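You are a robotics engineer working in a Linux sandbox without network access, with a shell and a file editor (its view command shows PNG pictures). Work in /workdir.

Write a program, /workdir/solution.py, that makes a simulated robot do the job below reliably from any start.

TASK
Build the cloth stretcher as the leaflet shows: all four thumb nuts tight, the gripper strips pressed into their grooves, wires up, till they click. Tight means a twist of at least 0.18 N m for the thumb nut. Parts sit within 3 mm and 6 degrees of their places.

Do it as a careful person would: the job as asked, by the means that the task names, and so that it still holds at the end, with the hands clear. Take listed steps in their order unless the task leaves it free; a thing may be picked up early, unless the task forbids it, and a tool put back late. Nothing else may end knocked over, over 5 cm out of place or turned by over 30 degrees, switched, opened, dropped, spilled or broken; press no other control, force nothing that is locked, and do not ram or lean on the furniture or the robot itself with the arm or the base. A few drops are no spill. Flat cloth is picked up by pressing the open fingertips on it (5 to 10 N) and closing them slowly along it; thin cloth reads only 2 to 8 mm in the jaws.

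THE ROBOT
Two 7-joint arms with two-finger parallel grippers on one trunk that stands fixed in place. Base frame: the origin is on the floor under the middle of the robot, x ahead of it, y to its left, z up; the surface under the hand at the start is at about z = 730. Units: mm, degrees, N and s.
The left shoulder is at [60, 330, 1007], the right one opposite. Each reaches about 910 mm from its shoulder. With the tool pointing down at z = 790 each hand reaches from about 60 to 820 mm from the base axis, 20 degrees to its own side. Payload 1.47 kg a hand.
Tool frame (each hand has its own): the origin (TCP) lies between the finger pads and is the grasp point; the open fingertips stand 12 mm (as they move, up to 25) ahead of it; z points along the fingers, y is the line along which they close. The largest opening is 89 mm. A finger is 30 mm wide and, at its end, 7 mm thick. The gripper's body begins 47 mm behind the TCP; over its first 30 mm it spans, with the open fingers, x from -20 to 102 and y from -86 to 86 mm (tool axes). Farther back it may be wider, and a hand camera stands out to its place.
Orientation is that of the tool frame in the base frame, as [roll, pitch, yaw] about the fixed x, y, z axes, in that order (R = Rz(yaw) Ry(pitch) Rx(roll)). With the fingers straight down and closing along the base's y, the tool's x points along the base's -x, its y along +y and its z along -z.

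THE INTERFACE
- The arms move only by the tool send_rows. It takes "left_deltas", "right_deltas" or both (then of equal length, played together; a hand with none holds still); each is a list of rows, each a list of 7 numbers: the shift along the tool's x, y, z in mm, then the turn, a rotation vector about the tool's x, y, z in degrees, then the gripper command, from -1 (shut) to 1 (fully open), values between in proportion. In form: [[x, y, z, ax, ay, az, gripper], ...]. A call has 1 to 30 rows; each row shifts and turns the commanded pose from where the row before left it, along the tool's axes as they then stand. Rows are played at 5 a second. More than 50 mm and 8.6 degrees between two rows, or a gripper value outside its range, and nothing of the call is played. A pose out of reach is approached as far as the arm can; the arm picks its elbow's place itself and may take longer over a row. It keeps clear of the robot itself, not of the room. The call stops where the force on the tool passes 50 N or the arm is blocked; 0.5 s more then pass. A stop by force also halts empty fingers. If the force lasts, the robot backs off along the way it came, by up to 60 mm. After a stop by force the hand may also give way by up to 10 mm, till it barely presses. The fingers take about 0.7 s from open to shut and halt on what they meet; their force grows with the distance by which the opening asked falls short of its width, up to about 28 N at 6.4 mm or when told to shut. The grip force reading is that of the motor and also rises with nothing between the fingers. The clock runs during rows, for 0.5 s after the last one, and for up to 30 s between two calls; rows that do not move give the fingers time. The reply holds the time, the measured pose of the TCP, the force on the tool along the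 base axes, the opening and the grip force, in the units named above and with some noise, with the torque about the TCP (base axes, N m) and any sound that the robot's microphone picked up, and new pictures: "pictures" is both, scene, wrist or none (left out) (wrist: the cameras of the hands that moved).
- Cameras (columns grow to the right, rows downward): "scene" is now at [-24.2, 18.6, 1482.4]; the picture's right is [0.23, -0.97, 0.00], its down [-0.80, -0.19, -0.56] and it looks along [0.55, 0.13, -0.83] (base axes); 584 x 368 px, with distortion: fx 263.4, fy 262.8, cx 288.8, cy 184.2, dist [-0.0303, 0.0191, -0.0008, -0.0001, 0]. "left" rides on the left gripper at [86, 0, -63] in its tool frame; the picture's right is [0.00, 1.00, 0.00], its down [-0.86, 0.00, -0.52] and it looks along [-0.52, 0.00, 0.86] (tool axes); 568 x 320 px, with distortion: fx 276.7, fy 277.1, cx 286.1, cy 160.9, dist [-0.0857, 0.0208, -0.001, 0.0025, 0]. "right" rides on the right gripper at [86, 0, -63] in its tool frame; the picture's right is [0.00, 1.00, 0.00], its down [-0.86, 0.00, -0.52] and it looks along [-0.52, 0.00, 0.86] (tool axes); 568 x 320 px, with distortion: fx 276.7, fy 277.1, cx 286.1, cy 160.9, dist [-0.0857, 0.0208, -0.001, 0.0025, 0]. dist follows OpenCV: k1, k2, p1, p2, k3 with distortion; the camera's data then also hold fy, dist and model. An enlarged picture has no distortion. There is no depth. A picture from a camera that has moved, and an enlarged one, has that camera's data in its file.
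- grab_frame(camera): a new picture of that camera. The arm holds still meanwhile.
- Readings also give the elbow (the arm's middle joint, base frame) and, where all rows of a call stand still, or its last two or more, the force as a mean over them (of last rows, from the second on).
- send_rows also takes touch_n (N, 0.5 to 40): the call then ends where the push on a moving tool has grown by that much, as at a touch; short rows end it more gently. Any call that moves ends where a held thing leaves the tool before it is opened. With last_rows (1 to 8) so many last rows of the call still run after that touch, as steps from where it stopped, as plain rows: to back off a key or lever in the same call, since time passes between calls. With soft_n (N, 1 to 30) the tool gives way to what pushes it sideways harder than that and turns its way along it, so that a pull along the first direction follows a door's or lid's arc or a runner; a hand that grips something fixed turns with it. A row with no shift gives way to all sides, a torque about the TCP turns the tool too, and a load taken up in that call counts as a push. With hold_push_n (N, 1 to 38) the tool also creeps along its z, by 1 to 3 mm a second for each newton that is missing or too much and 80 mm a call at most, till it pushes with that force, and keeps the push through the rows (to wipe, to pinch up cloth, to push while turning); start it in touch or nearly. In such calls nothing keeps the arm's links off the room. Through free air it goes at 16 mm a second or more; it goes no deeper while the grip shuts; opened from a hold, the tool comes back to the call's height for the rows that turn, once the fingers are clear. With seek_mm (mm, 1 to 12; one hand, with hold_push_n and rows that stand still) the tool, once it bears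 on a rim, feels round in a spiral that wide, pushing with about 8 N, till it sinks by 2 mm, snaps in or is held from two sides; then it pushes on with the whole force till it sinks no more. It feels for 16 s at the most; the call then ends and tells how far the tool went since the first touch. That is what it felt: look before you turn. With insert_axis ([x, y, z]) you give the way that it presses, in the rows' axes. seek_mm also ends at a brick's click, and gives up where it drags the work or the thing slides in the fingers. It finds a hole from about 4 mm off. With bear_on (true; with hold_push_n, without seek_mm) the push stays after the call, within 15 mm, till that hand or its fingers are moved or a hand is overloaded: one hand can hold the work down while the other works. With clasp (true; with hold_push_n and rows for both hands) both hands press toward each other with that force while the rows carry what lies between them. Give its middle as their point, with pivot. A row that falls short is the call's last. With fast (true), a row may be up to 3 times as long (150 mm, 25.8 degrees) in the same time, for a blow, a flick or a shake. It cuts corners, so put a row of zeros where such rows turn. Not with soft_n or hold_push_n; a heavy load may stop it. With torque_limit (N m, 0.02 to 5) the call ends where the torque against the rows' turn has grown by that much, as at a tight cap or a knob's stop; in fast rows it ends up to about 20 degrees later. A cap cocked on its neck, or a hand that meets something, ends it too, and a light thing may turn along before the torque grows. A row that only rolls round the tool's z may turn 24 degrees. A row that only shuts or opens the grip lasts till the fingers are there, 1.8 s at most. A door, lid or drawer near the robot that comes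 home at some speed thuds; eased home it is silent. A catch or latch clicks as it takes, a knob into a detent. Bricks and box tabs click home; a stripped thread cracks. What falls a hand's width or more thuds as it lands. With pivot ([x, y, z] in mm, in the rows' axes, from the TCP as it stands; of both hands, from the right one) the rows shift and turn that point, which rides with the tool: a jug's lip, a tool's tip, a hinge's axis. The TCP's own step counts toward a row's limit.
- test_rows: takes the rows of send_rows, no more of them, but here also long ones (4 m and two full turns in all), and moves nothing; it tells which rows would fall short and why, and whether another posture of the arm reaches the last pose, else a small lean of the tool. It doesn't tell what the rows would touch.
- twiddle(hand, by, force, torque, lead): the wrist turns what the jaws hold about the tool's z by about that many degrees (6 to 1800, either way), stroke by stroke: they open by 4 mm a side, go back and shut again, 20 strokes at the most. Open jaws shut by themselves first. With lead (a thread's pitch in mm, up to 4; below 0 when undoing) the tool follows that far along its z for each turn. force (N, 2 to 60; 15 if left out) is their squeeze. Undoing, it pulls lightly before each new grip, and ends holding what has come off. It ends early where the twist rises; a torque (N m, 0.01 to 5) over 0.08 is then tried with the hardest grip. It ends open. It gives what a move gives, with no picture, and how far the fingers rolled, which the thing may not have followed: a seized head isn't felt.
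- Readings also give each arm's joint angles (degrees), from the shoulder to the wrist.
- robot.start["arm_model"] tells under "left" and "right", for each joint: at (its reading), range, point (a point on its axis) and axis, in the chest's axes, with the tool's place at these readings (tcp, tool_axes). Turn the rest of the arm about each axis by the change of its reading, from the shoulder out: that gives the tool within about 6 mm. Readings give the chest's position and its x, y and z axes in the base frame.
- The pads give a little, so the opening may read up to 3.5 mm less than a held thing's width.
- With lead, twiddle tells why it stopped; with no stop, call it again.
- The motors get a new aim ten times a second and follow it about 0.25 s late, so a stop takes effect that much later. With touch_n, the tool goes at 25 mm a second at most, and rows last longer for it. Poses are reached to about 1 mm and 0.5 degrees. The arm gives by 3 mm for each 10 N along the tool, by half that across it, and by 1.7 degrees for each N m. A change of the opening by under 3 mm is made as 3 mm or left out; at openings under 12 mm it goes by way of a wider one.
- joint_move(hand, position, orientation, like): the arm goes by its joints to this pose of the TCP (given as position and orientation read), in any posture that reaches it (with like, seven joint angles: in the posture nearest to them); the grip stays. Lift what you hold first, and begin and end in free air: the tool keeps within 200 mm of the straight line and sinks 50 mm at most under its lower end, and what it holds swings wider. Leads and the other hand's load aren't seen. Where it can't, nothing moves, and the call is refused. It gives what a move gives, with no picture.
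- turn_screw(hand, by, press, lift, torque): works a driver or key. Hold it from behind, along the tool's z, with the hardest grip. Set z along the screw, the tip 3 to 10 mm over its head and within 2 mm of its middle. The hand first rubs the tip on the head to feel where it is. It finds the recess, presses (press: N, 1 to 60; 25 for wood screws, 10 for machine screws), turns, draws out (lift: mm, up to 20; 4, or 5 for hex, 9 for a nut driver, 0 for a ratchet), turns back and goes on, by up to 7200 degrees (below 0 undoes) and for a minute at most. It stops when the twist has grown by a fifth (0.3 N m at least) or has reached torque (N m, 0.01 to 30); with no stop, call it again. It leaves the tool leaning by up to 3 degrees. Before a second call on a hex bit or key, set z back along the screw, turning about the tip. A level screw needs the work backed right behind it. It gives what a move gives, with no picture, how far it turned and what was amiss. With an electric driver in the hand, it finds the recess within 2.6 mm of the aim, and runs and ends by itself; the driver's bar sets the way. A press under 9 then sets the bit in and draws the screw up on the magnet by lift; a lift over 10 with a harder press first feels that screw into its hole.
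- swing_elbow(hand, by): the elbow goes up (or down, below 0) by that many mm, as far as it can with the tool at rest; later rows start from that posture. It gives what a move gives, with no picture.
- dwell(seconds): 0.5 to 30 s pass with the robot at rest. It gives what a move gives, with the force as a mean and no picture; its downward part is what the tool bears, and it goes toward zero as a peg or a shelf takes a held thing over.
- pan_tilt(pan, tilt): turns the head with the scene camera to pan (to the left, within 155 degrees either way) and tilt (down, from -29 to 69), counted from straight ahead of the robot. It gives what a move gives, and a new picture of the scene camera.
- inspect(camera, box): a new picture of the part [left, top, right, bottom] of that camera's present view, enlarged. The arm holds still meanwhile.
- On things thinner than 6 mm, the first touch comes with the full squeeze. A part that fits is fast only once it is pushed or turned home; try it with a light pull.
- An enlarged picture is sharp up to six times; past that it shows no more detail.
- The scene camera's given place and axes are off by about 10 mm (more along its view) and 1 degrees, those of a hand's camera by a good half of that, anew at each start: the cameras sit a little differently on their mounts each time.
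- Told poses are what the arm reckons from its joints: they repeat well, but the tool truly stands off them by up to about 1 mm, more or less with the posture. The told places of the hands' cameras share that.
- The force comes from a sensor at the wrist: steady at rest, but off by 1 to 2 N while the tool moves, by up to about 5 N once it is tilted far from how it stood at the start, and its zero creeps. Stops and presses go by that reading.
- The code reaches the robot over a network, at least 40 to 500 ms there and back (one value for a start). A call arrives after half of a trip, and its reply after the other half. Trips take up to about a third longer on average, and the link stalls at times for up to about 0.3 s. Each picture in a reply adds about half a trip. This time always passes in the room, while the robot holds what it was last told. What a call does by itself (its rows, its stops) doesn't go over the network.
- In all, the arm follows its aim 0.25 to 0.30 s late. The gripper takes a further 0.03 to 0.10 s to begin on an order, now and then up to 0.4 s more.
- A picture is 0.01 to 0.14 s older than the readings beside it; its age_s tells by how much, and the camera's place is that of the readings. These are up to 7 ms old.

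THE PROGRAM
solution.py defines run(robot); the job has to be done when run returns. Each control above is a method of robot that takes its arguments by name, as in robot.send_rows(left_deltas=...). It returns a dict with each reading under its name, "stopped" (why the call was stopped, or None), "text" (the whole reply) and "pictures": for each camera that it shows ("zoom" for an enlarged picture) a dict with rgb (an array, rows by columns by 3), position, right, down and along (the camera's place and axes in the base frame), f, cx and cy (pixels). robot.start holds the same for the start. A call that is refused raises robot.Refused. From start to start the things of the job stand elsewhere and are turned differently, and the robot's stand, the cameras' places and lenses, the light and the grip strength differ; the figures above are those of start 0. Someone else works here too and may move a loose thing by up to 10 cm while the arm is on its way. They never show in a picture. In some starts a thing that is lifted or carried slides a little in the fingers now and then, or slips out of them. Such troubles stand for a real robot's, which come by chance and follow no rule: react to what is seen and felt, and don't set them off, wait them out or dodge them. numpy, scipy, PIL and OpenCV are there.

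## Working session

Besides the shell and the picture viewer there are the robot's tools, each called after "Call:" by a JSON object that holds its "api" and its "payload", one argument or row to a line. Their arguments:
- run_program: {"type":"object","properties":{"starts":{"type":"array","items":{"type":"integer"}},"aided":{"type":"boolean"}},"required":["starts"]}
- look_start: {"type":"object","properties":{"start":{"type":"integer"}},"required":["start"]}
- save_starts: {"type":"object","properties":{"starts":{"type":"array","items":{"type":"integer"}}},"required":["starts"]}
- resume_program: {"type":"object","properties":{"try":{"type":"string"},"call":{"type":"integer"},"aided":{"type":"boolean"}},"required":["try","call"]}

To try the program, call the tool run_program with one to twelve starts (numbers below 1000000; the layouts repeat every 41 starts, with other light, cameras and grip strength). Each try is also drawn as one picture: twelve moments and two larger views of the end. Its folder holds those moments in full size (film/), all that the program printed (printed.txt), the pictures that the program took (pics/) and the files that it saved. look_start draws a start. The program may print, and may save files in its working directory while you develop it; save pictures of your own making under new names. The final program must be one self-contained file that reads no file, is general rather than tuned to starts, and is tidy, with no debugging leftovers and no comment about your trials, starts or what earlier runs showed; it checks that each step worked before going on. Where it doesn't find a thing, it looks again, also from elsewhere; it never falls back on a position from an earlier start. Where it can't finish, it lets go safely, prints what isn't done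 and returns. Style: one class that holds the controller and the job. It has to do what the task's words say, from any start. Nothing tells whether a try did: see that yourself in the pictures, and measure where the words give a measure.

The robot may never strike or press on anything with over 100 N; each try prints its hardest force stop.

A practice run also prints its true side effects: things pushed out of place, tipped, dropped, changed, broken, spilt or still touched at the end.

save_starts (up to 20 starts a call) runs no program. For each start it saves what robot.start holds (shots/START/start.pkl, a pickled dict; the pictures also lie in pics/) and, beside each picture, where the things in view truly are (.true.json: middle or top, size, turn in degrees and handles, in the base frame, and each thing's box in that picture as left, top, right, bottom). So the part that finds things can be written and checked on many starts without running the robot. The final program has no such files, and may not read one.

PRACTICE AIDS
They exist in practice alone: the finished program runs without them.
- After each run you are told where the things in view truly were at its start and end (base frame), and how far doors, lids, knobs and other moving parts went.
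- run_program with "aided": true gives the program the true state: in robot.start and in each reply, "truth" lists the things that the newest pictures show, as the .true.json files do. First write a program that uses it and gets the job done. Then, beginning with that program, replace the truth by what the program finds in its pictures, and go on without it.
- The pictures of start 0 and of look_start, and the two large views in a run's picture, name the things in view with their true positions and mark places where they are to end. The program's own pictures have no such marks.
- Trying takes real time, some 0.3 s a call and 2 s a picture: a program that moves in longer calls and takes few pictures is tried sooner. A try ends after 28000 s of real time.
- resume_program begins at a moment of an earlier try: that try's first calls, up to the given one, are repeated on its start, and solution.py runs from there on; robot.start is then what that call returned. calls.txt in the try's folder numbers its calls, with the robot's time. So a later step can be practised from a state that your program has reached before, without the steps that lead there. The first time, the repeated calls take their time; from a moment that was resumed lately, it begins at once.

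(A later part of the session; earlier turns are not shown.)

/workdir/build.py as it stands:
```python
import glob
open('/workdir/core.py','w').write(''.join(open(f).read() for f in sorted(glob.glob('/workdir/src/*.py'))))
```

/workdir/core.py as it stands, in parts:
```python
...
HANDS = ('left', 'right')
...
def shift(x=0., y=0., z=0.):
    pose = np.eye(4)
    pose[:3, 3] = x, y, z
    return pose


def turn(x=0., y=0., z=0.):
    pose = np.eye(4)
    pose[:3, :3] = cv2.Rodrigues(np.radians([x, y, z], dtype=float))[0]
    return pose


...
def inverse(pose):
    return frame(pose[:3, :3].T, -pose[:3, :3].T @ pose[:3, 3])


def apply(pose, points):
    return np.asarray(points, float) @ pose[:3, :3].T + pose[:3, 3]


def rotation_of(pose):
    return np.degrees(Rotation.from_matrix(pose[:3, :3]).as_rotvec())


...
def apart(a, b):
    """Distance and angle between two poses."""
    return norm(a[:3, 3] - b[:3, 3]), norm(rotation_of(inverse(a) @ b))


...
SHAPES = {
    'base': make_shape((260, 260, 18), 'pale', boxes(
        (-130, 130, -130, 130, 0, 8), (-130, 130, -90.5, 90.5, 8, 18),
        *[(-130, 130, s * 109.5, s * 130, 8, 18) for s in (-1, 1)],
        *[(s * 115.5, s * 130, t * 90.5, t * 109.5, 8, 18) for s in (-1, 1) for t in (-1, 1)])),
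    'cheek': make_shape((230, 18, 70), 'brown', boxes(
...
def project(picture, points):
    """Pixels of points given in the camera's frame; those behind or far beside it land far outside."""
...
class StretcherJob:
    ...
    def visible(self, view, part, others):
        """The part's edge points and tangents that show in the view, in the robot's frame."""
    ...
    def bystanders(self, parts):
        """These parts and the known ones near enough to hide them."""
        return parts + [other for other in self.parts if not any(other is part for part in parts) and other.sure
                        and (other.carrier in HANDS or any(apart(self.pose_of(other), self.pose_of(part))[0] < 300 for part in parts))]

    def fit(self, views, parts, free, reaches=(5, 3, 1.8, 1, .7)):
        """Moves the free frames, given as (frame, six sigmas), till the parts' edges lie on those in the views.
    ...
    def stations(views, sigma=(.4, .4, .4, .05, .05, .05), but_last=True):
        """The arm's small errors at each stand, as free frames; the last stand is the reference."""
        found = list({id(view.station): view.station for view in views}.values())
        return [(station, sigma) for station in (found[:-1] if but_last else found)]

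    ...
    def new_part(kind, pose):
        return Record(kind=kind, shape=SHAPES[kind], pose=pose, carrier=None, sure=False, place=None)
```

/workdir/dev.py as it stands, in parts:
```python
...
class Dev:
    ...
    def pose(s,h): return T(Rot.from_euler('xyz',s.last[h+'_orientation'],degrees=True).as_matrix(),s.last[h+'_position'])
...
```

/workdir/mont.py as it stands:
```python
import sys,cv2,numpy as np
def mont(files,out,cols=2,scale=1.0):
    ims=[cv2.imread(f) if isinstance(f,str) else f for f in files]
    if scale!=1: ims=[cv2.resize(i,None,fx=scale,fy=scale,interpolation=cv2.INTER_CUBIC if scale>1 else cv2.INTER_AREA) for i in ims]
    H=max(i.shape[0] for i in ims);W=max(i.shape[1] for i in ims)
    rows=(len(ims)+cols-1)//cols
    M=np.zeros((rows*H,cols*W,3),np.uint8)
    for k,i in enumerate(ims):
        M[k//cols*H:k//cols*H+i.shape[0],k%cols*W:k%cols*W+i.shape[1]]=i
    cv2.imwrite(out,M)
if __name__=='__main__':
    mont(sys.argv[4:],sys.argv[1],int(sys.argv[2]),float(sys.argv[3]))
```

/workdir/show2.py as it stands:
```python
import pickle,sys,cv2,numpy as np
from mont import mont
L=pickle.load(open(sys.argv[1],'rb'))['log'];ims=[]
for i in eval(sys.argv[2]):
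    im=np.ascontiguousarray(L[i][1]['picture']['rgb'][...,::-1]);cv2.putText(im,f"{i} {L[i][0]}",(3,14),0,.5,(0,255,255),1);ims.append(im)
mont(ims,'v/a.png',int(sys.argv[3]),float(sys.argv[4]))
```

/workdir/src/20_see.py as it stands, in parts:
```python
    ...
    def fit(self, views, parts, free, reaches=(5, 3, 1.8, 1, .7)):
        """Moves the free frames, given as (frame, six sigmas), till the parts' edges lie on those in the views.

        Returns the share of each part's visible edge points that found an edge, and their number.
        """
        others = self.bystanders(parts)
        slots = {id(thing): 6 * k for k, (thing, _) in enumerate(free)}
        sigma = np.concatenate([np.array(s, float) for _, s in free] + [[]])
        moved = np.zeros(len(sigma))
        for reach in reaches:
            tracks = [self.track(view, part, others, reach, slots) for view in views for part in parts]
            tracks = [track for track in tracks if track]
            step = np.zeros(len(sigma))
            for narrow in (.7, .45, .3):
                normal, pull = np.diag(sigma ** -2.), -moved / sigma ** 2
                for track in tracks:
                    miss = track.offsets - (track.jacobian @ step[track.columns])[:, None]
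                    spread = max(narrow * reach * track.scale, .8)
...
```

Call:
{"api": "run_program", "payload": {
  "starts": [2,3,5,7,9,11,14,18],
  "aided": true
}}

```text
start 2: the program ran to its end; ended at 109 s after 107 calls; force stops 0; side effects: none; picture: runs/008_start2/film.png
truly, at the start (base frame, mm): side cheek middle [552.0, -38.0, 788.0], turned 0.0 degrees; side cheek middle [552.0, -92.0, 788.0], turned 0.0 degrees; brace middle [552.0, 311.0, 756.0], turned 0.0 degrees; cross rail middle [758.0, 492.0, 745.0], turned 130.0 degrees; cross rail middle [619.0, 464.0, 747.0], turned 90.0 degrees; side rail middle [522.0, 468.0, 747.0], turned -90.0 degrees; side rail middle [430.0, 486.0, 747.0], turned 77.0 degrees; thumb nut middle [367.0, -253.0, 739.0], turned 23.0 degrees; thumb nut middle [483.0, -215.0, 745.0], turned 178.0 degrees; thumb nut middle [695.0, -360.0, 737.0], turned 12.0 degrees; thumb nut middle [787.0, -163.0, 737.0], turned 9.0 degrees; gripper strip middle [610.0, -152.0, 746.0], turned 10.0 degrees; gripper strip middle [640.0, -198.0, 746.0], turned 0.0 degrees; gripper strip middle [394.0, -106.0, 746.0], turned 81.0 degrees; gripper strip middle [507.0, -315.0, 744.0], turned 170.0 degrees; stretcher base middle [562.0, 140.0, 747.0], turned -90.0 degrees
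truly, at the end (base frame, mm): side cheek middle [552.0, -38.0, 788.0], turned 0.0 degrees; side cheek middle [552.0, -92.0, 788.0], turned 0.0 degrees; brace middle [552.0, 311.0, 756.0], turned 0.0 degrees; cross rail middle [758.0, 492.0, 745.0], turned 130.0 degrees; cross rail middle [619.0, 464.0, 747.0], turned 90.0 degrees; side rail middle [522.0, 468.0, 747.0], turned -90.0 degrees; side rail middle [430.0, 486.0, 747.0], turned 77.0 degrees; thumb nut middle [367.0, -253.0, 739.0], turned 23.0 degrees; thumb nut middle [483.0, -215.0, 745.0], turned 178.0 degrees; thumb nut middle [695.0, -360.0, 737.0], turned 12.0 degrees; thumb nut middle [787.0, -163.0, 737.0], turned 9.0 degrees; gripper strip middle [610.0, -152.0, 746.0], turned 10.0 degrees; gripper strip middle [640.0, -198.0, 746.0], turned 0.0 degrees; gripper strip middle [394.0, -106.0, 746.0], turned 81.0 degrees; gripper strip middle [507.0, -315.0, 744.0], turned 170.0 degrees; yellow t-shirt middle [565.0, -710.0, 732.0], its own corners (two of the hem, then the upper outer ends) [[383.0, -845.0, 732.0], [383.0, -576.0, 735.0], [653.0, -501.0, 733.0], [653.0, -919.0, 733.0]], the middle of its top edge [726.0, -710.0, 732.0], 100% lying open
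79 109.2

start 3: the program crashed; ended at 71 s after 81 calls; force stops 0; side effects: none; picture: runs/008_start3/film.png
truly, at the start (base frame, mm): side cheek middle [652.0, -138.0, 788.0], turned 0.0 degrees; side cheek middle [652.0, -192.0, 788.0], turned 0.0 degrees; brace middle [652.0, 211.0, 756.0], turned 0.0 degrees; cross rail middle [798.0, 417.0, 747.0], turned 64.0 degrees; cross rail middle [697.0, 368.0, 747.0], turned -90.0 degrees; side rail middle [622.0, 368.0, 747.0], turned -90.0 degrees; side rail middle [529.0, 390.0, 747.0], turned 88.0 degrees; thumb nut middle [460.0, -28.0, 737.0], turned 36.0 degrees; thumb nut middle [574.0, -332.0, 745.0], turned -10.0 degrees; thumb nut middle [557.0, -421.0, 742.0], turned 5.0 degrees; thumb nut middle [824.0, -116.0, 745.0], turned 97.0 degrees; gripper strip middle [740.0, -248.0, 746.0], turned 0.0 degrees; gripper strip middle [740.0, -298.0, 746.0], turned 0.0 degrees; gripper strip middle [484.0, -131.0, 746.0], turned 98.0 degrees; gripper strip middle [739.0, -406.0, 746.0], turned -138.0 degrees; stretcher base middle [662.0, 40.0, 747.0], turned -90.0 degrees
truly, at the end (base frame, mm): side cheek middle [652.0, -138.0, 788.0], turned 0.0 degrees; side cheek middle [652.0, -192.0, 788.0], turned 0.0 degrees; brace middle [652.0, 211.0, 756.0], turned 0.0 degrees; cross rail middle [798.0, 417.0, 747.0], turned 64.0 degrees; cross rail middle [697.0, 368.0, 747.0], turned -90.0 degrees; side rail middle [622.0, 368.0, 747.0], turned -90.0 degrees; side rail middle [529.0, 390.0, 747.0], turned 88.0 degrees; thumb nut middle [460.0, -28.0, 737.0], turned 36.0 degrees; thumb nut middle [574.0, -332.0, 745.0], turned -10.0 degrees; thumb nut middle [557.0, -421.0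, 742.0], turned 5.0 degrees; thumb nut middle [824.0, -116.0, 745.0], turned 97.0 degrees; gripper strip middle [740.0, -248.0, 746.0], turned 0.0 degrees; gripper strip middle [740.0, -298.0, 746.0], turned 0.0 degrees; gripper strip middle [484.0, -131.0, 746.0], turned 98.0 degrees; gripper strip middle [739.0, -406.0, 746.0], turned -138.0 degrees; yellow t-shirt middle [665.0, -810.0, 732.0], its own corners (two of the hem, then the upper outer ends) [[483.0, -945.0, 732.0], [483.0, -676.0, 735.0], [753.0, -601.0, 733.0], [753.0, -1019.0, 733.0]], the middle of its top edge [826.0, -810.0, 732.0], 100% lying open
Traceback (most recent call last):
  File "solution.py", line 42, in run
    v=j.viewpoint(h,p,dist,across=None if 'nut' in n else d);j.travel(h,v.pose)
                                                             ~~~~~~~~^^^^^^^^^^
  File "/workdir/core.py", line 452, in travel
    rows = [row for leg in self.route(hand, self.tool(hand), goal) for row in self.rows(hand, leg, pace)]
                           ~~~~~~~~~~^^^^^^^^^^^^^^^^^^^^^^^^^^^^^
  File "/workdir/core.py", line 421, in route
    a, b = self.polar(hand, start), self.polar(hand, goal)
                                    ~~~~~~~~~~^^^^^^^^^^^^
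  File "/workdir/core.py", line 365, in polar
    out = pose[:3, 3] - self.shoulder[hand]
          ~~~~^^^^^^^
TypeError: 'NoneType' object is not subscriptable

start 5: the program ran to its end; ended at 112 s after 107 calls; force stops 0; side effects: none; picture: runs/008_start5/film.png
truly, at the start (base frame, mm): side cheek middle [652.0, -188.0, 788.0], turned 0.0 degrees; side cheek middle [652.0, -242.0, 788.0], turned 0.0 degrees; brace middle [652.0, 161.0, 756.0], turned 0.0 degrees; cross rail middle [870.0, 380.0, 744.0], turned 119.0 degrees; cross rail middle [697.0, 318.0, 747.0], turned -90.0 degrees; side rail middle [622.0, 318.0, 747.0], turned -90.0 degrees; side rail middle [547.0, 318.0, 747.0], turned -90.0 degrees; thumb nut middle [464.0, -234.0, 737.0], turned -110.0 degrees; thumb nut middle [909.0, -274.0, 737.0], turned -38.0 degrees; thumb nut middle [505.0, -456.0, 745.0], turned -122.0 degrees; thumb nut middle [691.0, -513.0, 737.0], turned 112.0 degrees; gripper strip middle [740.0, -298.0, 746.0], turned 0.0 degrees; gripper strip middle [740.0, -348.0, 746.0], turned 0.0 degrees; gripper strip middle [487.0, -338.0, 746.0], turned -96.0 degrees; gripper strip middle [831.0, -489.0, 738.0], turned -178.0 degrees; stretcher base middle [662.0, -10.0, 747.0], turned -90.0 degrees
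truly, at the end (base frame, mm): side cheek middle [652.0, -188.0, 788.0], turned 0.0 degrees; side cheek middle [652.0, -242.0, 788.0], turned 0.0 degrees; brace middle [652.0, 161.0, 756.0], turned 0.0 degrees; cross rail middle [870.0, 380.0, 744.0], turned 119.0 degrees; cross rail middle [697.0, 318.0, 747.0], turned -90.0 degrees; side rail middle [622.0, 318.0, 747.0], turned -90.0 degrees; side rail middle [547.0, 318.0, 747.0], turned -90.0 degrees; thumb nut middle [464.0, -234.0, 737.0], turned -110.0 degrees; thumb nut middle [909.0, -274.0, 737.0], turned -38.0 degrees; thumb nut middle [505.0, -456.0, 745.0], turned -122.0 degrees; thumb nut middle [691.0, -513.0, 737.0], turned 112.0 degrees; gripper strip middle [740.0, -298.0, 746.0], turned 0.0 degrees; gripper strip middle [740.0, -348.0, 746.0], turned 0.0 degrees; gripper strip middle [487.0, -338.0, 746.0], turned -96.0 degrees; gripper strip middle [831.0, -489.0, 738.0], turned -178.0 degrees
82 111.7

start 7: the program ran to its end; ended at 106 s after 109 calls; force stops 0; side effects: none; picture: runs/008_start7/film.png
truly, at the start (base frame, mm): side cheek middle [502.0, -88.0, 788.0], turned 0.0 degrees; side cheek middle [502.0, -142.0, 788.0], turned 0.0 degrees; brace middle [502.0, 261.0, 756.0], turned 0.0 degrees; cross rail middle [706.0, 474.0, 745.0], turned 159.0 degrees; cross rail middle [547.0, 418.0, 747.0], turned -90.0 degrees; side rail middle [472.0, 418.0, 747.0], turned -90.0 degrees; side rail middle [322.0, 362.0, 745.0], turned 90.0 degrees; thumb nut middle [319.0, -331.0, 741.0], turned 118.0 degrees; thumb nut middle [332.0, -30.0, 745.0], turned -131.0 degrees; thumb nut middle [318.0, -203.0, 740.0], turned 157.0 degrees; thumb nut middle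 [611.0, -367.0, 741.0], turned 165.0 degrees; gripper strip middle [590.0, -198.0, 746.0], turned 0.0 degrees; gripper strip middle [590.0, -248.0, 746.0], turned 0.0 degrees; gripper strip middle [383.0, -272.0, 746.0], turned -98.0 degrees; gripper strip middle [576.0, -421.0, 738.0], turned 8.0 degrees; stretcher base middle [512.0, 90.0, 747.0], turned -90.0 degrees
truly, at the end (base frame, mm): side cheek middle [502.0, -88.0, 788.0], turned 0.0 degrees; side cheek middle [502.0, -142.0, 788.0], turned 0.0 degrees; brace middle [502.0, 261.0, 756.0], turned 0.0 degrees; cross rail middle [706.0, 474.0, 745.0], turned 159.0 degrees; cross rail middle [547.0, 418.0, 747.0], turned -90.0 degrees; side rail middle [472.0, 418.0, 747.0], turned -90.0 degrees; side rail middle [322.0, 362.0, 745.0], turned 90.0 degrees; thumb nut middle [319.0, -331.0, 741.0], turned 118.0 degrees; thumb nut middle [332.0, -30.0, 745.0], turned -131.0 degrees; thumb nut middle [318.0, -203.0, 740.0], turned 157.0 degrees; thumb nut middle [611.0, -367.0, 741.0], turned 165.0 degrees; gripper strip middle [590.0, -198.0, 746.0], turned 0.0 degrees; gripper strip middle [590.0, -248.0, 746.0], turned 0.0 degrees; gripper strip middle [383.0, -272.0, 746.0], turned -98.0 degrees; gripper strip middle [576.0, -421.0, 738.0], turned 8.0 degrees; thread reel middle [627.0, -490.0, 751.0], turned -90.0 degrees
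80 105.7

start 9: the program ran to its end; ended at 116 s after 107 calls; force stops 0; side effects: none; picture: runs/008_start9/film.png
truly, at the start (base frame, mm): side cheek middle [602.0, -88.0, 788.0], turned 0.0 degrees; side cheek middle [602.0, -142.0, 788.0], turned 0.0 degrees; brace middle [602.0, 261.0, 756.0], turned 0.0 degrees; cross rail middle [816.0, 424.0, 745.0], turned -24.0 degrees; cross rail middle [646.0, 438.0, 747.0], turned 82.0 degrees; side rail middle [572.0, 418.0, 747.0], turned -90.0 degrees; side rail middle [450.0, 416.0, 747.0], turned -96.0 degrees; thumb nut middle [504.0, -343.0, 745.0], turned -177.0 degrees; thumb nut middle [562.0, -412.0, 737.0], turned -119.0 degrees; thumb nut middle [452.0, -53.0, 745.0], turned 86.0 degrees; thumb nut middle [763.0, -123.0, 745.0], turned -75.0 degrees; gripper strip middle [690.0, -198.0, 746.0], turned 0.0 degrees; gripper strip middle [641.0, -253.0, 746.0], turned 169.0 degrees; gripper strip middle [437.0, 107.0, 746.0], turned -96.0 degrees; gripper strip middle [408.0, -191.0, 738.0], turned -87.0 degrees; stretcher base middle [612.0, 90.0, 747.0], turned -90.0 degrees
truly, at the end (base frame, mm): side cheek middle [602.0, -88.0, 788.0], turned 0.0 degrees; side cheek middle [602.0, -142.0, 788.0], turned 0.0 degrees; brace middle [602.0, 261.0, 756.0], turned 0.0 degrees; cross rail middle [816.0, 424.0, 745.0], turned -24.0 degrees; cross rail middle [646.0, 438.0, 747.0], turned 82.0 degrees; side rail middle [572.0, 418.0, 747.0], turned -90.0 degrees; side rail middle [450.0, 416.0, 747.0], turned -96.0 degrees; thumb nut middle [504.0, -343.0, 745.0], turned -177.0 degrees; thumb nut middle [562.0, -412.0, 737.0], turned -119.0 degrees; thumb nut middle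 [452.0, -53.0, 745.0], turned 86.0 degrees; thumb nut middle [763.0, -123.0, 745.0], turned -75.0 degrees; gripper strip middle [690.0, -198.0, 746.0], turned 0.0 degrees; gripper strip middle [641.0, -253.0, 746.0], turned 169.0 degrees; gripper strip middle [437.0, 107.0, 746.0], turned -96.0 degrees; gripper strip middle [408.0, -191.0, 738.0], turned -87.0 degrees
82 115.6

start 11: the program ran to its end; ended at 118 s after 109 calls; force stops 0; side effects: none; picture: runs/008_start11/film.png
truly, at the start (base frame, mm): side cheek middle [602.0, 12.0, 788.0], turned 0.0 degrees; side cheek middle [602.0, -42.0, 788.0], turned 0.0 degrees; brace middle [602.0, 361.0, 756.0], turned 0.0 degrees; cross rail middle [722.0, 518.0, 747.0], turned -90.0 degrees; cross rail middle [647.0, 518.0, 747.0], turned -90.0 degrees; side rail middle [568.0, 581.0, 747.0], turned -91.0 degrees; side rail middle [469.0, 582.0, 747.0], turned -106.0 degrees; thumb nut middle [413.0, -262.0, 737.0], turned -40.0 degrees; thumb nut middle [590.0, -196.0, 745.0], turned 158.0 degrees; thumb nut middle [445.0, -7.0, 745.0], turned 126.0 degrees; thumb nut middle [644.0, -245.0, 745.0], turned -156.0 degrees; gripper strip middle [690.0, -98.0, 746.0], turned 0.0 degrees; gripper strip middle [690.0, -148.0, 746.0], turned 0.0 degrees; gripper strip middle [408.0, 192.0, 738.0], turned -95.0 degrees; gripper strip middle [478.0, -178.0, 746.0], turned -38.0 degrees; stretcher base middle [612.0, 190.0, 747.0], turned -90.0 degrees
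truly, at the end (base frame, mm): side cheek middle [602.0, 12.0, 788.0], turned 0.0 degrees; side cheek middle [602.0, -42.0, 788.0], turned 0.0 degrees; brace middle [602.0, 361.0, 756.0], turned 0.0 degrees; cross rail middle [722.0, 518.0, 747.0], turned -90.0 degrees; cross rail middle [647.0, 518.0, 747.0], turned -90.0 degrees; side rail middle [568.0, 581.0, 747.0], turned -91.0 degrees; side rail middle [469.0, 582.0, 747.0], turned -106.0 degrees; thumb nut middle [413.0, -262.0, 737.0], turned -40.0 degrees; thumb nut middle [590.0, -196.0, 745.0], turned 158.0 degrees; thumb nut middle [445.0, -7.0, 745.0], turned 126.0 degrees; thumb nut middle [644.0, -245.0, 745.0], turned -156.0 degrees; gripper strip middle [690.0, -98.0, 746.0], turned 0.0 degrees; gripper strip middle [690.0, -148.0, 746.0], turned 0.0 degrees; gripper strip middle [408.0, 192.0, 738.0], turned -95.0 degrees; gripper strip middle [478.0, -178.0, 746.0], turned -38.0 degrees; yellow t-shirt middle [615.0, -660.0, 732.0], its own corners (two of the hem, then the upper outer ends) [[433.0, -795.0, 732.0], [433.0, -526.0, 735.0], [703.0, -451.0, 733.0], [703.0, -869.0, 733.0]], the middle of its top edge [776.0, -660.0, 732.0], 100% lying open
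85 117.6

start 14: the program ran to its end; ended at 125 s after 106 calls; force stops 0; side effects: none; picture: runs/008_start14/film.png
truly, at the start (base frame, mm): side cheek middle [502.0, -138.0, 788.0], turned 0.0 degrees; side cheek middle [502.0, -192.0, 788.0], turned 0.0 degrees; brace middle [502.0, 211.0, 756.0], turned 0.0 degrees; cross rail middle [737.0, 448.0, 739.0], turned -68.0 degrees; cross rail middle [547.0, 368.0, 747.0], turned -90.0 degrees; side rail middle [472.0, 368.0, 747.0], turned -90.0 degrees; side rail middle [372.0, 374.0, 747.0], turned -86.0 degrees; thumb nut middle [451.0, -431.0, 737.0], turned 40.0 degrees; thumb nut middle [640.0, -372.0, 745.0], turned -91.0 degrees; thumb nut middle [552.0, -331.0, 745.0], turned 90.0 degrees; thumb nut middle [440.0, -480.0, 737.0], turned -1.0 degrees; gripper strip middle [590.0, -248.0, 746.0], turned 0.0 degrees; gripper strip middle [590.0, -298.0, 746.0], turned 0.0 degrees; gripper strip middle [352.0, -263.0, 746.0], turned 88.0 degrees; gripper strip middle [319.0, -59.0, 743.0], turned 82.0 degrees; stretcher base middle [512.0, 40.0, 747.0], turned -90.0 degrees
truly, at the end (base frame, mm): side cheek middle [502.0, -138.0, 788.0], turned 0.0 degrees; side cheek middle [502.0, -192.0, 788.0], turned 0.0 degrees; brace middle [502.0, 211.0, 756.0], turned 0.0 degrees; cross rail middle [737.0, 448.0, 739.0], turned -68.0 degrees; cross rail middle [547.0, 368.0, 747.0], turned -90.0 degrees; side rail middle [472.0, 368.0, 747.0], turned -90.0 degrees; side rail middle [372.0, 374.0, 747.0], turned -86.0 degrees; thumb nut middle [451.0, -431.0, 737.0], turned 40.0 degrees; thumb nut middle [640.0, -372.0, 745.0], turned -91.0 degrees; thumb nut middle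 [552.0, -331.0, 745.0], turned 90.0 degrees; thumb nut middle [440.0, -480.0, 737.0], turned -1.0 degrees; gripper strip middle [590.0, -248.0, 746.0], turned 0.0 degrees; gripper strip middle [590.0, -298.0, 746.0], turned 0.0 degrees; gripper strip middle [352.0, -263.0, 746.0], turned 88.0 degrees; gripper strip middle [319.0, -59.0, 743.0], turned 82.0 degrees; thread reel middle [627.0, -540.0, 751.0], turned -90.0 degrees
84 125.1

start 18: the program ran to its end; ended at 108 s after 110 calls; force stops 0; side effects: none; picture: runs/008_start18/film.png
truly, at the start (base frame, mm): side cheek middle [502.0, -138.0, 788.0], turned 0.0 degrees; side cheek middle [502.0, -192.0, 788.0], turned 0.0 degrees; brace middle [502.0, 211.0, 756.0], turned 0.0 degrees; cross rail middle [728.0, 456.0, 744.0], turned 150.0 degrees; cross rail middle [547.0, 368.0, 747.0], turned -90.0 degrees; side rail middle [359.0, 378.0, 747.0], turned 90.0 degrees; side rail middle [419.0, 444.0, 747.0], turned -92.0 degrees; thumb nut middle [625.0, -416.0, 742.0], turned 54.0 degrees; thumb nut middle [400.0, -372.0, 745.0], turned 80.0 degrees; thumb nut middle [458.0, -246.0, 745.0], turned 92.0 degrees; thumb nut middle [416.0, -482.0, 737.0], turned 75.0 degrees; gripper strip middle [590.0, -248.0, 746.0], turned 0.0 degrees; gripper strip middle [590.0, -298.0, 746.0], turned 0.0 degrees; gripper strip middle [823.0, -236.0, 738.0], turned -58.0 degrees; gripper strip middle [310.0, -298.0, 738.0], turned 93.0 degrees; stretcher base middle [512.0, 40.0, 747.0], turned -90.0 degrees
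truly, at the end (base frame, mm): side cheek middle [502.0, -138.0, 788.0], turned 0.0 degrees; side cheek middle [502.0, -192.0, 788.0], turned 0.0 degrees; brace middle [502.0, 211.0, 756.0], turned 0.0 degrees; cross rail middle [728.0, 456.0, 744.0], turned 150.0 degrees; cross rail middle [547.0, 368.0, 747.0], turned -90.0 degrees; side rail middle [359.0, 378.0, 747.0], turned 90.0 degrees; side rail middle [419.0, 444.0, 747.0], turned -92.0 degrees; thumb nut middle [400.0, -372.0, 745.0], turned 80.0 degrees; thumb nut middle [458.0, -246.0, 745.0], turned 92.0 degrees; thumb nut middle [416.0, -482.0, 737.0], turned 75.0 degrees; gripper strip middle [590.0, -248.0, 746.0], turned 0.0 degrees; gripper strip middle [590.0, -298.0, 746.0], turned 0.0 degrees; gripper strip middle [823.0, -236.0, 738.0], turned -58.0 degrees; gripper strip middle [310.0, -298.0, 738.0], turned 93.0 degrees; thread reel middle [627.0, -540.0, 751.0], turned -90.0 degrees
82 108.2
```

```bash
cd /workdir; du -sh runs; df -h . | tail -1; python show2.py runs/008_start18/log.pkl "range(1,10)" 3 1; python - <<'E'
import pickle
for s in (2,5,7,9,11,14,18):
    L=pickle.load(open(f'/workdir/runs/008_start{s}/log.pkl','rb'))
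    print(s,L['base'],{t['name']:(t['centre'],t.get('size'),t.get('yaw'),t.get('tilt')) for t in L['seen'] if not any(k in t['name'] for k in('cheek','rail','nut','strip','brace','base','shirt'))})
E
```

```text
627M	runs
/dev/vda        252G  2.0G   80G   3% /
2 (562.0, 140.0) {'thread reel': ([677.0, -440.0, 751.0], [32.0, 32.0, 42.0], -90.0, 0)}
5 (662.0, -10.0) {'stretcher leaflet': ([988.0, -12.0, 863.0], [420.0, 193.0, 265.0], -79.0, 0), 'parts board': ([652.0, -10.0, 740.0], [900.0, 350.0, 20.0], -90.0, 0), 'thread reel': ([777.0, -590.0, 751.0], [32.0, 32.0, 42.0], -90.0, 0)}
7 (512.0, 90.0) {'thread reel': ([627.0, -490.0, 751.0], [32.0, 32.0, 42.0], -90.0, 0), 'parts board': ([502.0, 90.0, 740.0], [900.0, 350.0, 20.0], -90.0, 0)}
9 (612.0, 90.0) {'stretcher leaflet': ([931.0, 114.0, 863.0], [420.0, 193.0, 265.0], -86.0, 0), 'thread reel': ([727.0, -490.0, 751.0], [32.0, 32.0, 42.0], -90.0, 0), 'parts board': ([602.0, 90.0, 740.0], [900.0, 350.0, 20.0], -90.0, 0)}
11 (612.0, 190.0) {'parts board': ([602.0, 190.0, 740.0], [900.0, 350.0, 20.0], -90.0, 0), 'thread reel': ([727.0, -390.0, 751.0], [32.0, 32.0, 42.0], -90.0, 0)}
14 (512.0, 40.0) {'thread reel': ([627.0, -540.0, 751.0], [32.0, 32.0, 42.0], -90.0, 0), 'stretcher leaflet': ([823.0, 81.0, 863.0], [420.0, 193.0, 265.0], -93.0, 0), 'parts board': ([502.0, 40.0, 740.0], [900.0, 350.0, 20.0], -90.0, 0)}
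18 (512.0, 40.0) {'thread reel': ([627.0, -540.0, 751.0], [32.0, 32.0, 42.0], -90.0, 0), 'parts board': ([502.0, 40.0, 740.0], [900.0, 350.0, 20.0], -90.0, 0), 'stretcher leaflet': ([827.0, 78.0, 863.0], [420.0, 193.0, 265.0], -99.0, 0)}
```

View /workdir/v/a.png

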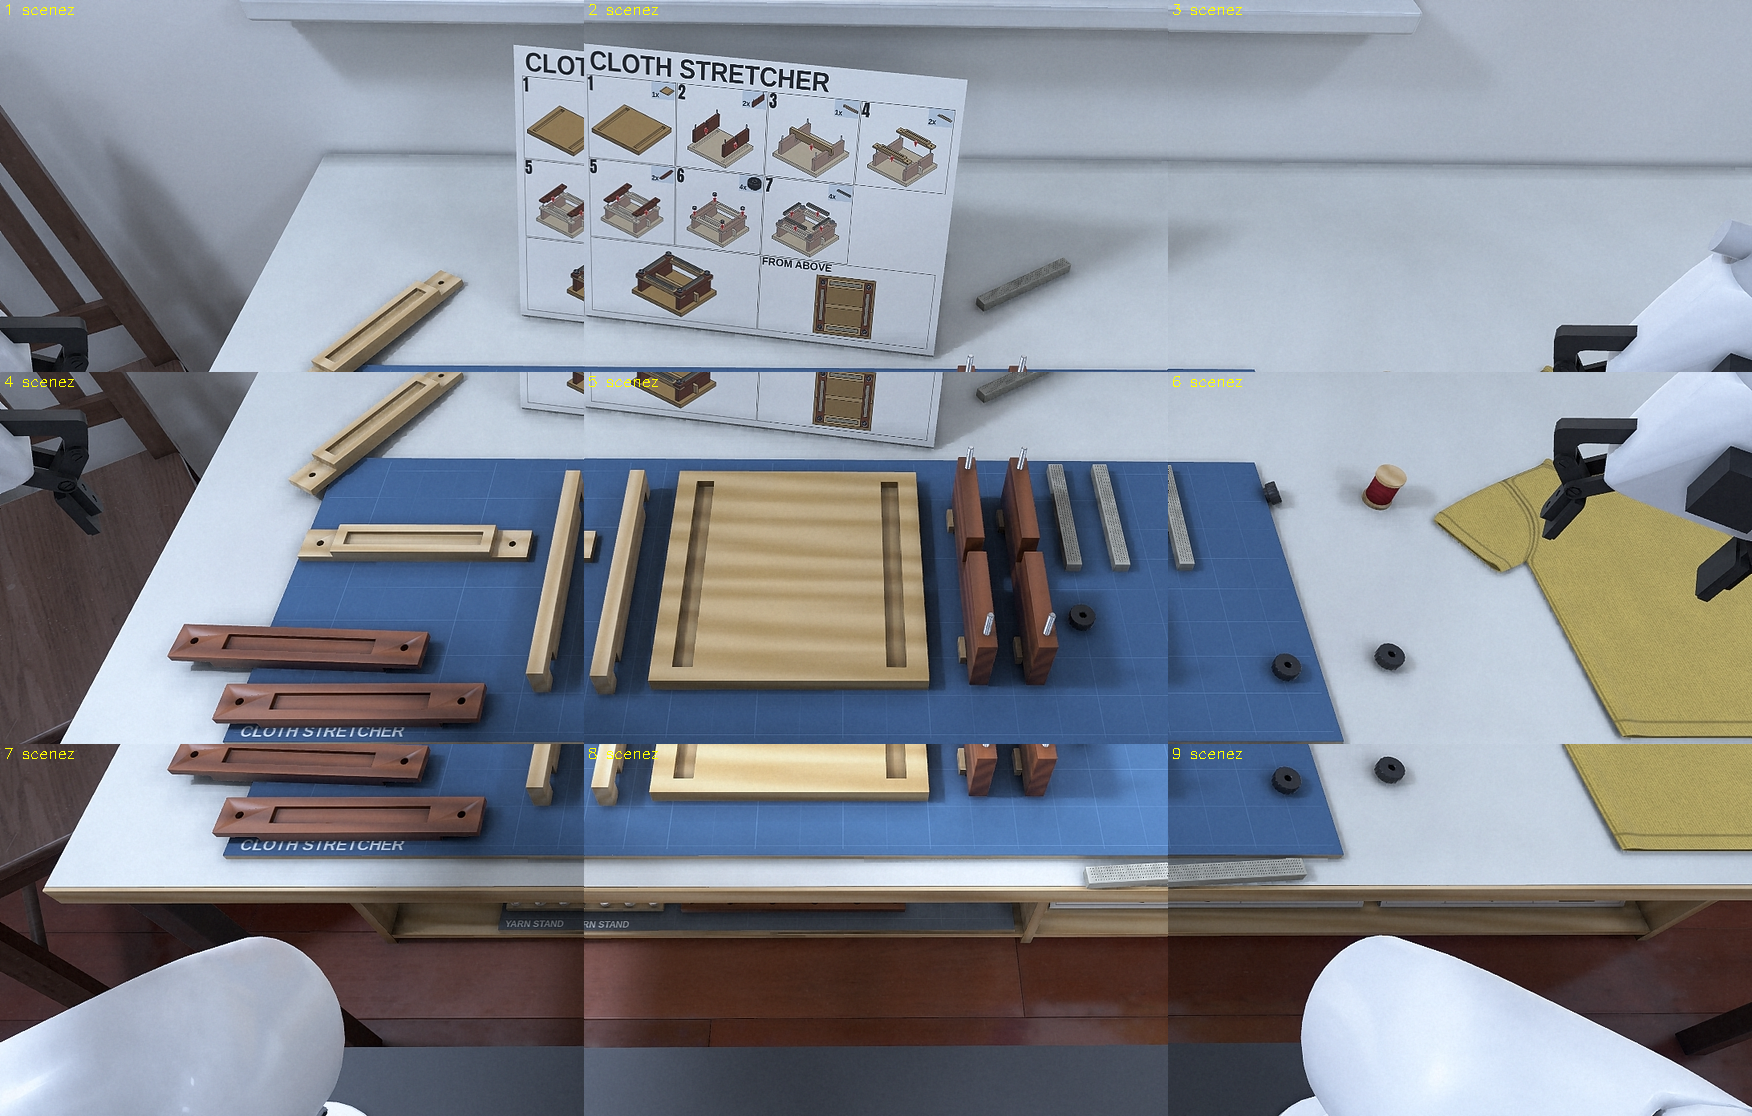

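```bash
cd /workdir; cat > off.py <<'E'
import pickle,sys,time,glob
sys.path.insert(0,'/workdir')
from core import *
from mont import mont
np.set_printoptions(precision=2,suppress=True,linewidth=190)
KIND={'side cheek':'cheek','thumb nut':'nut','gripper strip':'strip','stretcher base':'base'}
def load(s,run='008'):
    L=pickle.load(open(f'/workdir/runs/{run}_start{s}/log.pkl','rb'))
    j=StretcherJob(Record(start=L['start']));j.told_mount=L['told']
    for h in HANDS: j.mount[h].pose=L['told'][h].copy()
    V=[];last=None
    for t,v in L['log']:
        if v is None: continue
        v=Record(**v,blurred={},tag=t)
        v.station=last.station if last is not None and apart(last.stand,v.stand)[0]<1 and last.camera==v.camera else Record(pose=np.eye(4))
        V.append(v);last=v
    j.scene_pose=V[0].stand
    return j,V,L
def draw(j,v,parts,col=(0,255,0),k=1):
    im=np.ascontiguousarray(v.picture['rgb'][...,::-1])
    if k!=1: im=cv2.resize(im,None,fx=k,fy=k,interpolation=cv2.INTER_CUBIC)
    for p in parts:
        P,_,cam=j.visible(v,p,j.bystanders(parts))
        for u in project(v.picture,apply(inverse(cam),P)): cv2.circle(im,tuple(int(a) for a in ((u+.5)*k-.5)*16),16,col,-1,cv2.LINE_AA,4)
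    return im
def p6(M): return np.r_[M[:3,3],rotation_of(M)]
E
cat > t1.py <<'E'
from off import *
for s in (2,5,7,9,11,14,18):
    j,V,L=load(s);t0=time.time()
    b=j.base=j.new_part('base',shift(L['base'][0]+6,L['base'][1]-5,738)@turn(z=1));j.parts.append(b)
    C=[v for v in V if v.tag=='calz']
    free=[(b,(20,20,5,.3,.3,5))]+[(j.mount[h],(6,6,9,.6,.6,.6)) for h in HANDS]
    r=j.fit(C,[b],free,(14,10,7,5,3,2))
    r=j.fit(C,[b],free+j.stations(C,but_last=False),(2,1.5,1,.7,.7))
    print(s,p6(inverse(shift(*L['base'],738))@b.pose),[p6(inverse(j.told_mount[h])@j.mount[h].pose) for h in HANDS],r,round(time.time()-t0,1))
    print('   stations',np.abs([p6(v.station.pose) for v in C]).max(0))
    if s==18: mont([draw(j,v,[b]) for v in C[:6]],'v/a.png',3,1)
E
python t1.py
```

```text
2 [ 4.6  -4.    9.64 -0.33  0.04 -0.52] [array([ -0.4 ,  -1.23, -13.67,  -0.36,   0.63,   0.55]), array([-4.19,  3.55, -8.88, -0.16,  0.7 , -0.1 ])] [namespace(share=np.float64(0.5156242037941754), count=3006, evidence=np.float64(347.5663566052914))] 0.3
   stations [0.18 0.12 0.28 0.01 0.02 0.01]
5 [ 0.55 -0.14 -3.98  0.03 -0.08 -0.53] [array([ 3.17, -4.43,  2.69, -0.33, -0.11, -0.49]), array([ 0.3 ,  5.73, 13.91,  0.02, -0.39,  0.7 ])] [namespace(share=np.float64(0.9394132653061225), count=3136, evidence=np.float64(1691.5999999999997))] 0.3
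   stations [0.31 0.43 0.2  0.04 0.03 0.02]
7 [-0.87  0.02 -1.08 -0.1   0.07  0.13] [array([ 1.18,  3.98,  7.64, -0.14,  0.12,  0.01]), array([-3.19,  0.29, 11.4 , -0.26, -0.  , -0.12])] [namespace(share=np.float64(0.9993502274204028), count=3078, evidence=np.float64(1844.7999999999997))] 0.3
   stations [0.16 0.2  0.15 0.01 0.02 0.01]
9 [ 0.18 -0.65 -3.56 -0.01  0.08 -0.48] [array([-1.01,  2.03,  5.05,  0.27,  0.09, -0.37]), array([ 2.92,  1.9 ,  3.01,  0.07,  0.68, -0.06])] [namespace(share=np.float64(0.9161205766710354), count=3052, evidence=np.float64(1575.1999999999998))] 0.3
   stations [0.53 0.44 0.17 0.04 0.05 0.01]
11 [ 3.15 -4.53  3.41 -0.05 -0.08 -0.34] [array([-1.05, -3.14, -3.63, -0.92,  0.19, -0.18]), array([ 1.3 ,  1.91, -7.24,  0.44,  0.25,  0.52])] [namespace(share=np.float64(0.5310563876990566), count=3052, evidence=np.float64(399.9840952575206))] 0.3
   stations [0.2  0.26 0.32 0.03 0.02 0.01]
14 [ 1.11 -0.47  1.08 -0.06 -0.09 -0.19] [array([-4.68,  3.19, 13.58,  0.3 ,  0.02,  0.08]), array([2.28, 5.63, 7.74, 0.19, 0.15, 0.32])] [namespace(share=np.float64(0.9947916666666666), count=3072, evidence=np.float64(1827.1999999999998))] 0.3
   stations [0.33 0.3  0.15 0.02 0.03 0.02]
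18 [ 2.05 -4.09 -1.45 -0.08  0.18  0.16] [array([ 2.98, -0.72, -2.18, -0.05, -0.88,  0.12]), array([ 2.86, -4.15, -2.01, -0.28,  0.24, -0.41])] [namespace(share=np.float64(0.6869635832957813), count=3035, evidence=np.float64(870.9344753026961))] 0.2
   stations [0.24 0.31 0.11 0.03 0.02 0.01]
```

```bash
cd /workdir; python - <<'E'
import re
s=open('src/20_see.py').read()
s=s.replace("""        moved = np.zeros(len(sigma))
""","""        moved = np.concatenate([np.r_[thing.pose[:3, 3], rotation_of(thing.pose)] * (thing.kind == 'station') for thing, _ in free] + [[]])
""").replace("Record(pose=np.eye(4))","Record(pose=np.eye(4), kind='station')")
open('src/20_see.py','w').write(s)
s=open('off.py').read().replace("Record(pose=np.eye(4))","Record(pose=np.eye(4),kind='station')");open('off.py','w').write(s)
E
python build.py
cat >> off.py <<'E'
def true_part(j,t):
    k=KIND.get(t['name'],t['name']);sh=SHAPES[k]
    M=shift(*t['centre'])@turn(z=t['yaw']+(90 if k=='base' else 0))@shift(0,0,-t['size'][2]/2)
    return j.new_part(k,M)
def rough_cal(j,V,L):
    B=shift(*L['base'],738)
    b=j.base=j.new_part('base',B.copy());j.parts.append(b)
    C=[v for v in V if v.tag=='calz']
    for v in C:
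        best=None
        for dx,dy,dz in itertools.product((-8,0,8),(-8,0,8),(-8,8)):
            b.pose=shift(dx,dy,dz)@B;r=j.fit([v],[b],[(b,(10,10,10,.7,.7,1.5))],(6,4,3,2,1))[0]
            if best is None or r.evidence>best[0]: best=r.evidence,b.pose
        v.station.pose=inverse(v.stand)@B@inverse(best[1])@v.stand
    b.pose=B
    free=[(b,(20,20,5,.3,.3,5))]+[(j.mount[h],(6,6,9,.6,.6,.6)) for h in HANDS]
    r=j.fit(C,[b],free+j.stations(C,but_last=False),(2,1.5,1,.7,.7))
    S=[v for v in V if v.tag=='scenez'];best=None;M0=j.mount['scene'].pose
    for dx,dy in itertools.product(range(-32,33,8),repeat=2):
        j.mount['scene'].pose=inverse(S[0].stand)@shift(dx,dy,0)@S[0].stand
        q=j.fit(S,[b],[(j.mount['scene'],(10,10,15,1,1,1))],(8,5,3,2,1))[0]
        if best is None or q.evidence>best[0].evidence: best=q,j.mount['scene'].pose
    j.mount['scene'].pose=best[1]
    return r,best[0]
E
cat > t1.py <<'E'
from off import *
cal={}
for s in (2,5,7,9,11,14,18):
    j,V,L=load(s);t0=time.time();r=rough_cal(j,V,L);b=j.base
    print(s,p6(inverse(shift(*L['base'],738))@b.pose),[p6(inverse(j.told_mount[h])@j.mount[h].pose) for h in HANDS],p6(j.mount['scene'].pose),round(r[0][0].share,2),round(r[1].share,2),round(time.time()-t0,1))
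    print('   stations',np.abs([p6(v.station.pose) for v in V if v.tag=='calz']).max(0))
    cal[s]=({c:m.pose for c,m in j.mount.items()},b.pose)
pickle.dump(cal,open('cal.pkl','wb'))
E
python t1.py
```

```text
2 [-1.04 -0.18 -0.93 -0.06  0.08 -0.16] [array([ 0.08, -1.03, 11.17, -0.34,  0.56,  0.25]), array([ 4.05,  7.65,  1.66, -0.38,  0.38, -0.46])] [  4.86 -17.95  25.27  -0.89  -0.42   0.61] 1.0 0.79 4.6
   stations [0.3  0.26 0.17 0.02 0.03 0.01]
5 [ 0.39 -0.1  -2.92  0.01 -0.05 -0.36] [array([ 2.87, -3.9 ,  1.64, -0.29, -0.05, -0.64]), array([ 0.05,  5.61, 12.85, -0.01, -0.36,  0.54])] [ -7.5  -57.28 -15.7   -2.13  -0.05   0.98] 0.95 0.85 3.3
   stations [0.38 0.58 0.23 0.05 0.04 0.02]
7 [-0.92 -0.03 -0.08 -0.09  0.07  0.05] [array([ 1.21,  3.92,  6.62, -0.15,  0.12,  0.08]), array([-3.07,  0.38, 10.39, -0.25, -0.02, -0.05])] [-13.74  -1.49  -9.39  -0.17  -0.13  -0.29] 1.0 1.0 4.6
   stations [0.19 0.19 0.17 0.01 0.02 0.01]
9 [-0.01 -0.7  -2.46 -0.03  0.06 -0.44] [array([-1.04,  1.97,  3.94,  0.24,  0.1 , -0.42]), array([ 3.12,  1.96,  1.84,  0.07,  0.68, -0.1 ])] [ -8.82  -2.8  -17.66  -1.01   0.33   0.49] 0.93 1.0 4.5
   stations [0.56 0.5  0.18 0.04 0.05 0.01]
11 [-0.84  0.58  0.49 -0.09  0.05 -0.01] [array([-1.28,  2.51, -0.83, -0.94,  0.33, -0.51]), array([ 1.75, -0.04,  9.4 ,  0.31,  0.2 ,  0.17])] [-0.49 -0.53 -0.82  0.53  0.51  0.14] 1.0 0.92 4.1
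   stations [0.2  0.23 0.28 0.02 0.02 0.01]
14 [ 1.08 -0.51  2.44 -0.06 -0.08 -0.03] [array([-4.54,  3.01, 12.21,  0.28,  0.01, -0.09]), array([2.21, 5.69, 6.4 , 0.18, 0.17, 0.15])] [-0.38 -0.94  6.77 -0.18 -0.52 -0.3 ] 0.99 1.0 4.0
   stations [0.3  0.33 0.13 0.02 0.03 0.02]
18 [-0.89 -0.35 -5.22 -0.09  0.1   0.02] [array([-0.67, -4.42,  1.51,  0.05, -0.77,  0.27]), array([ 2.69, -5.03, -7.69, -0.3 ,  0.27, -0.25])] [ 10.42   2.64 -11.03   0.17   1.05  -0.15] 1.0 1.0 3.5
   stations [0.31 0.58 0.23 0.05 0.03 0.02]
```

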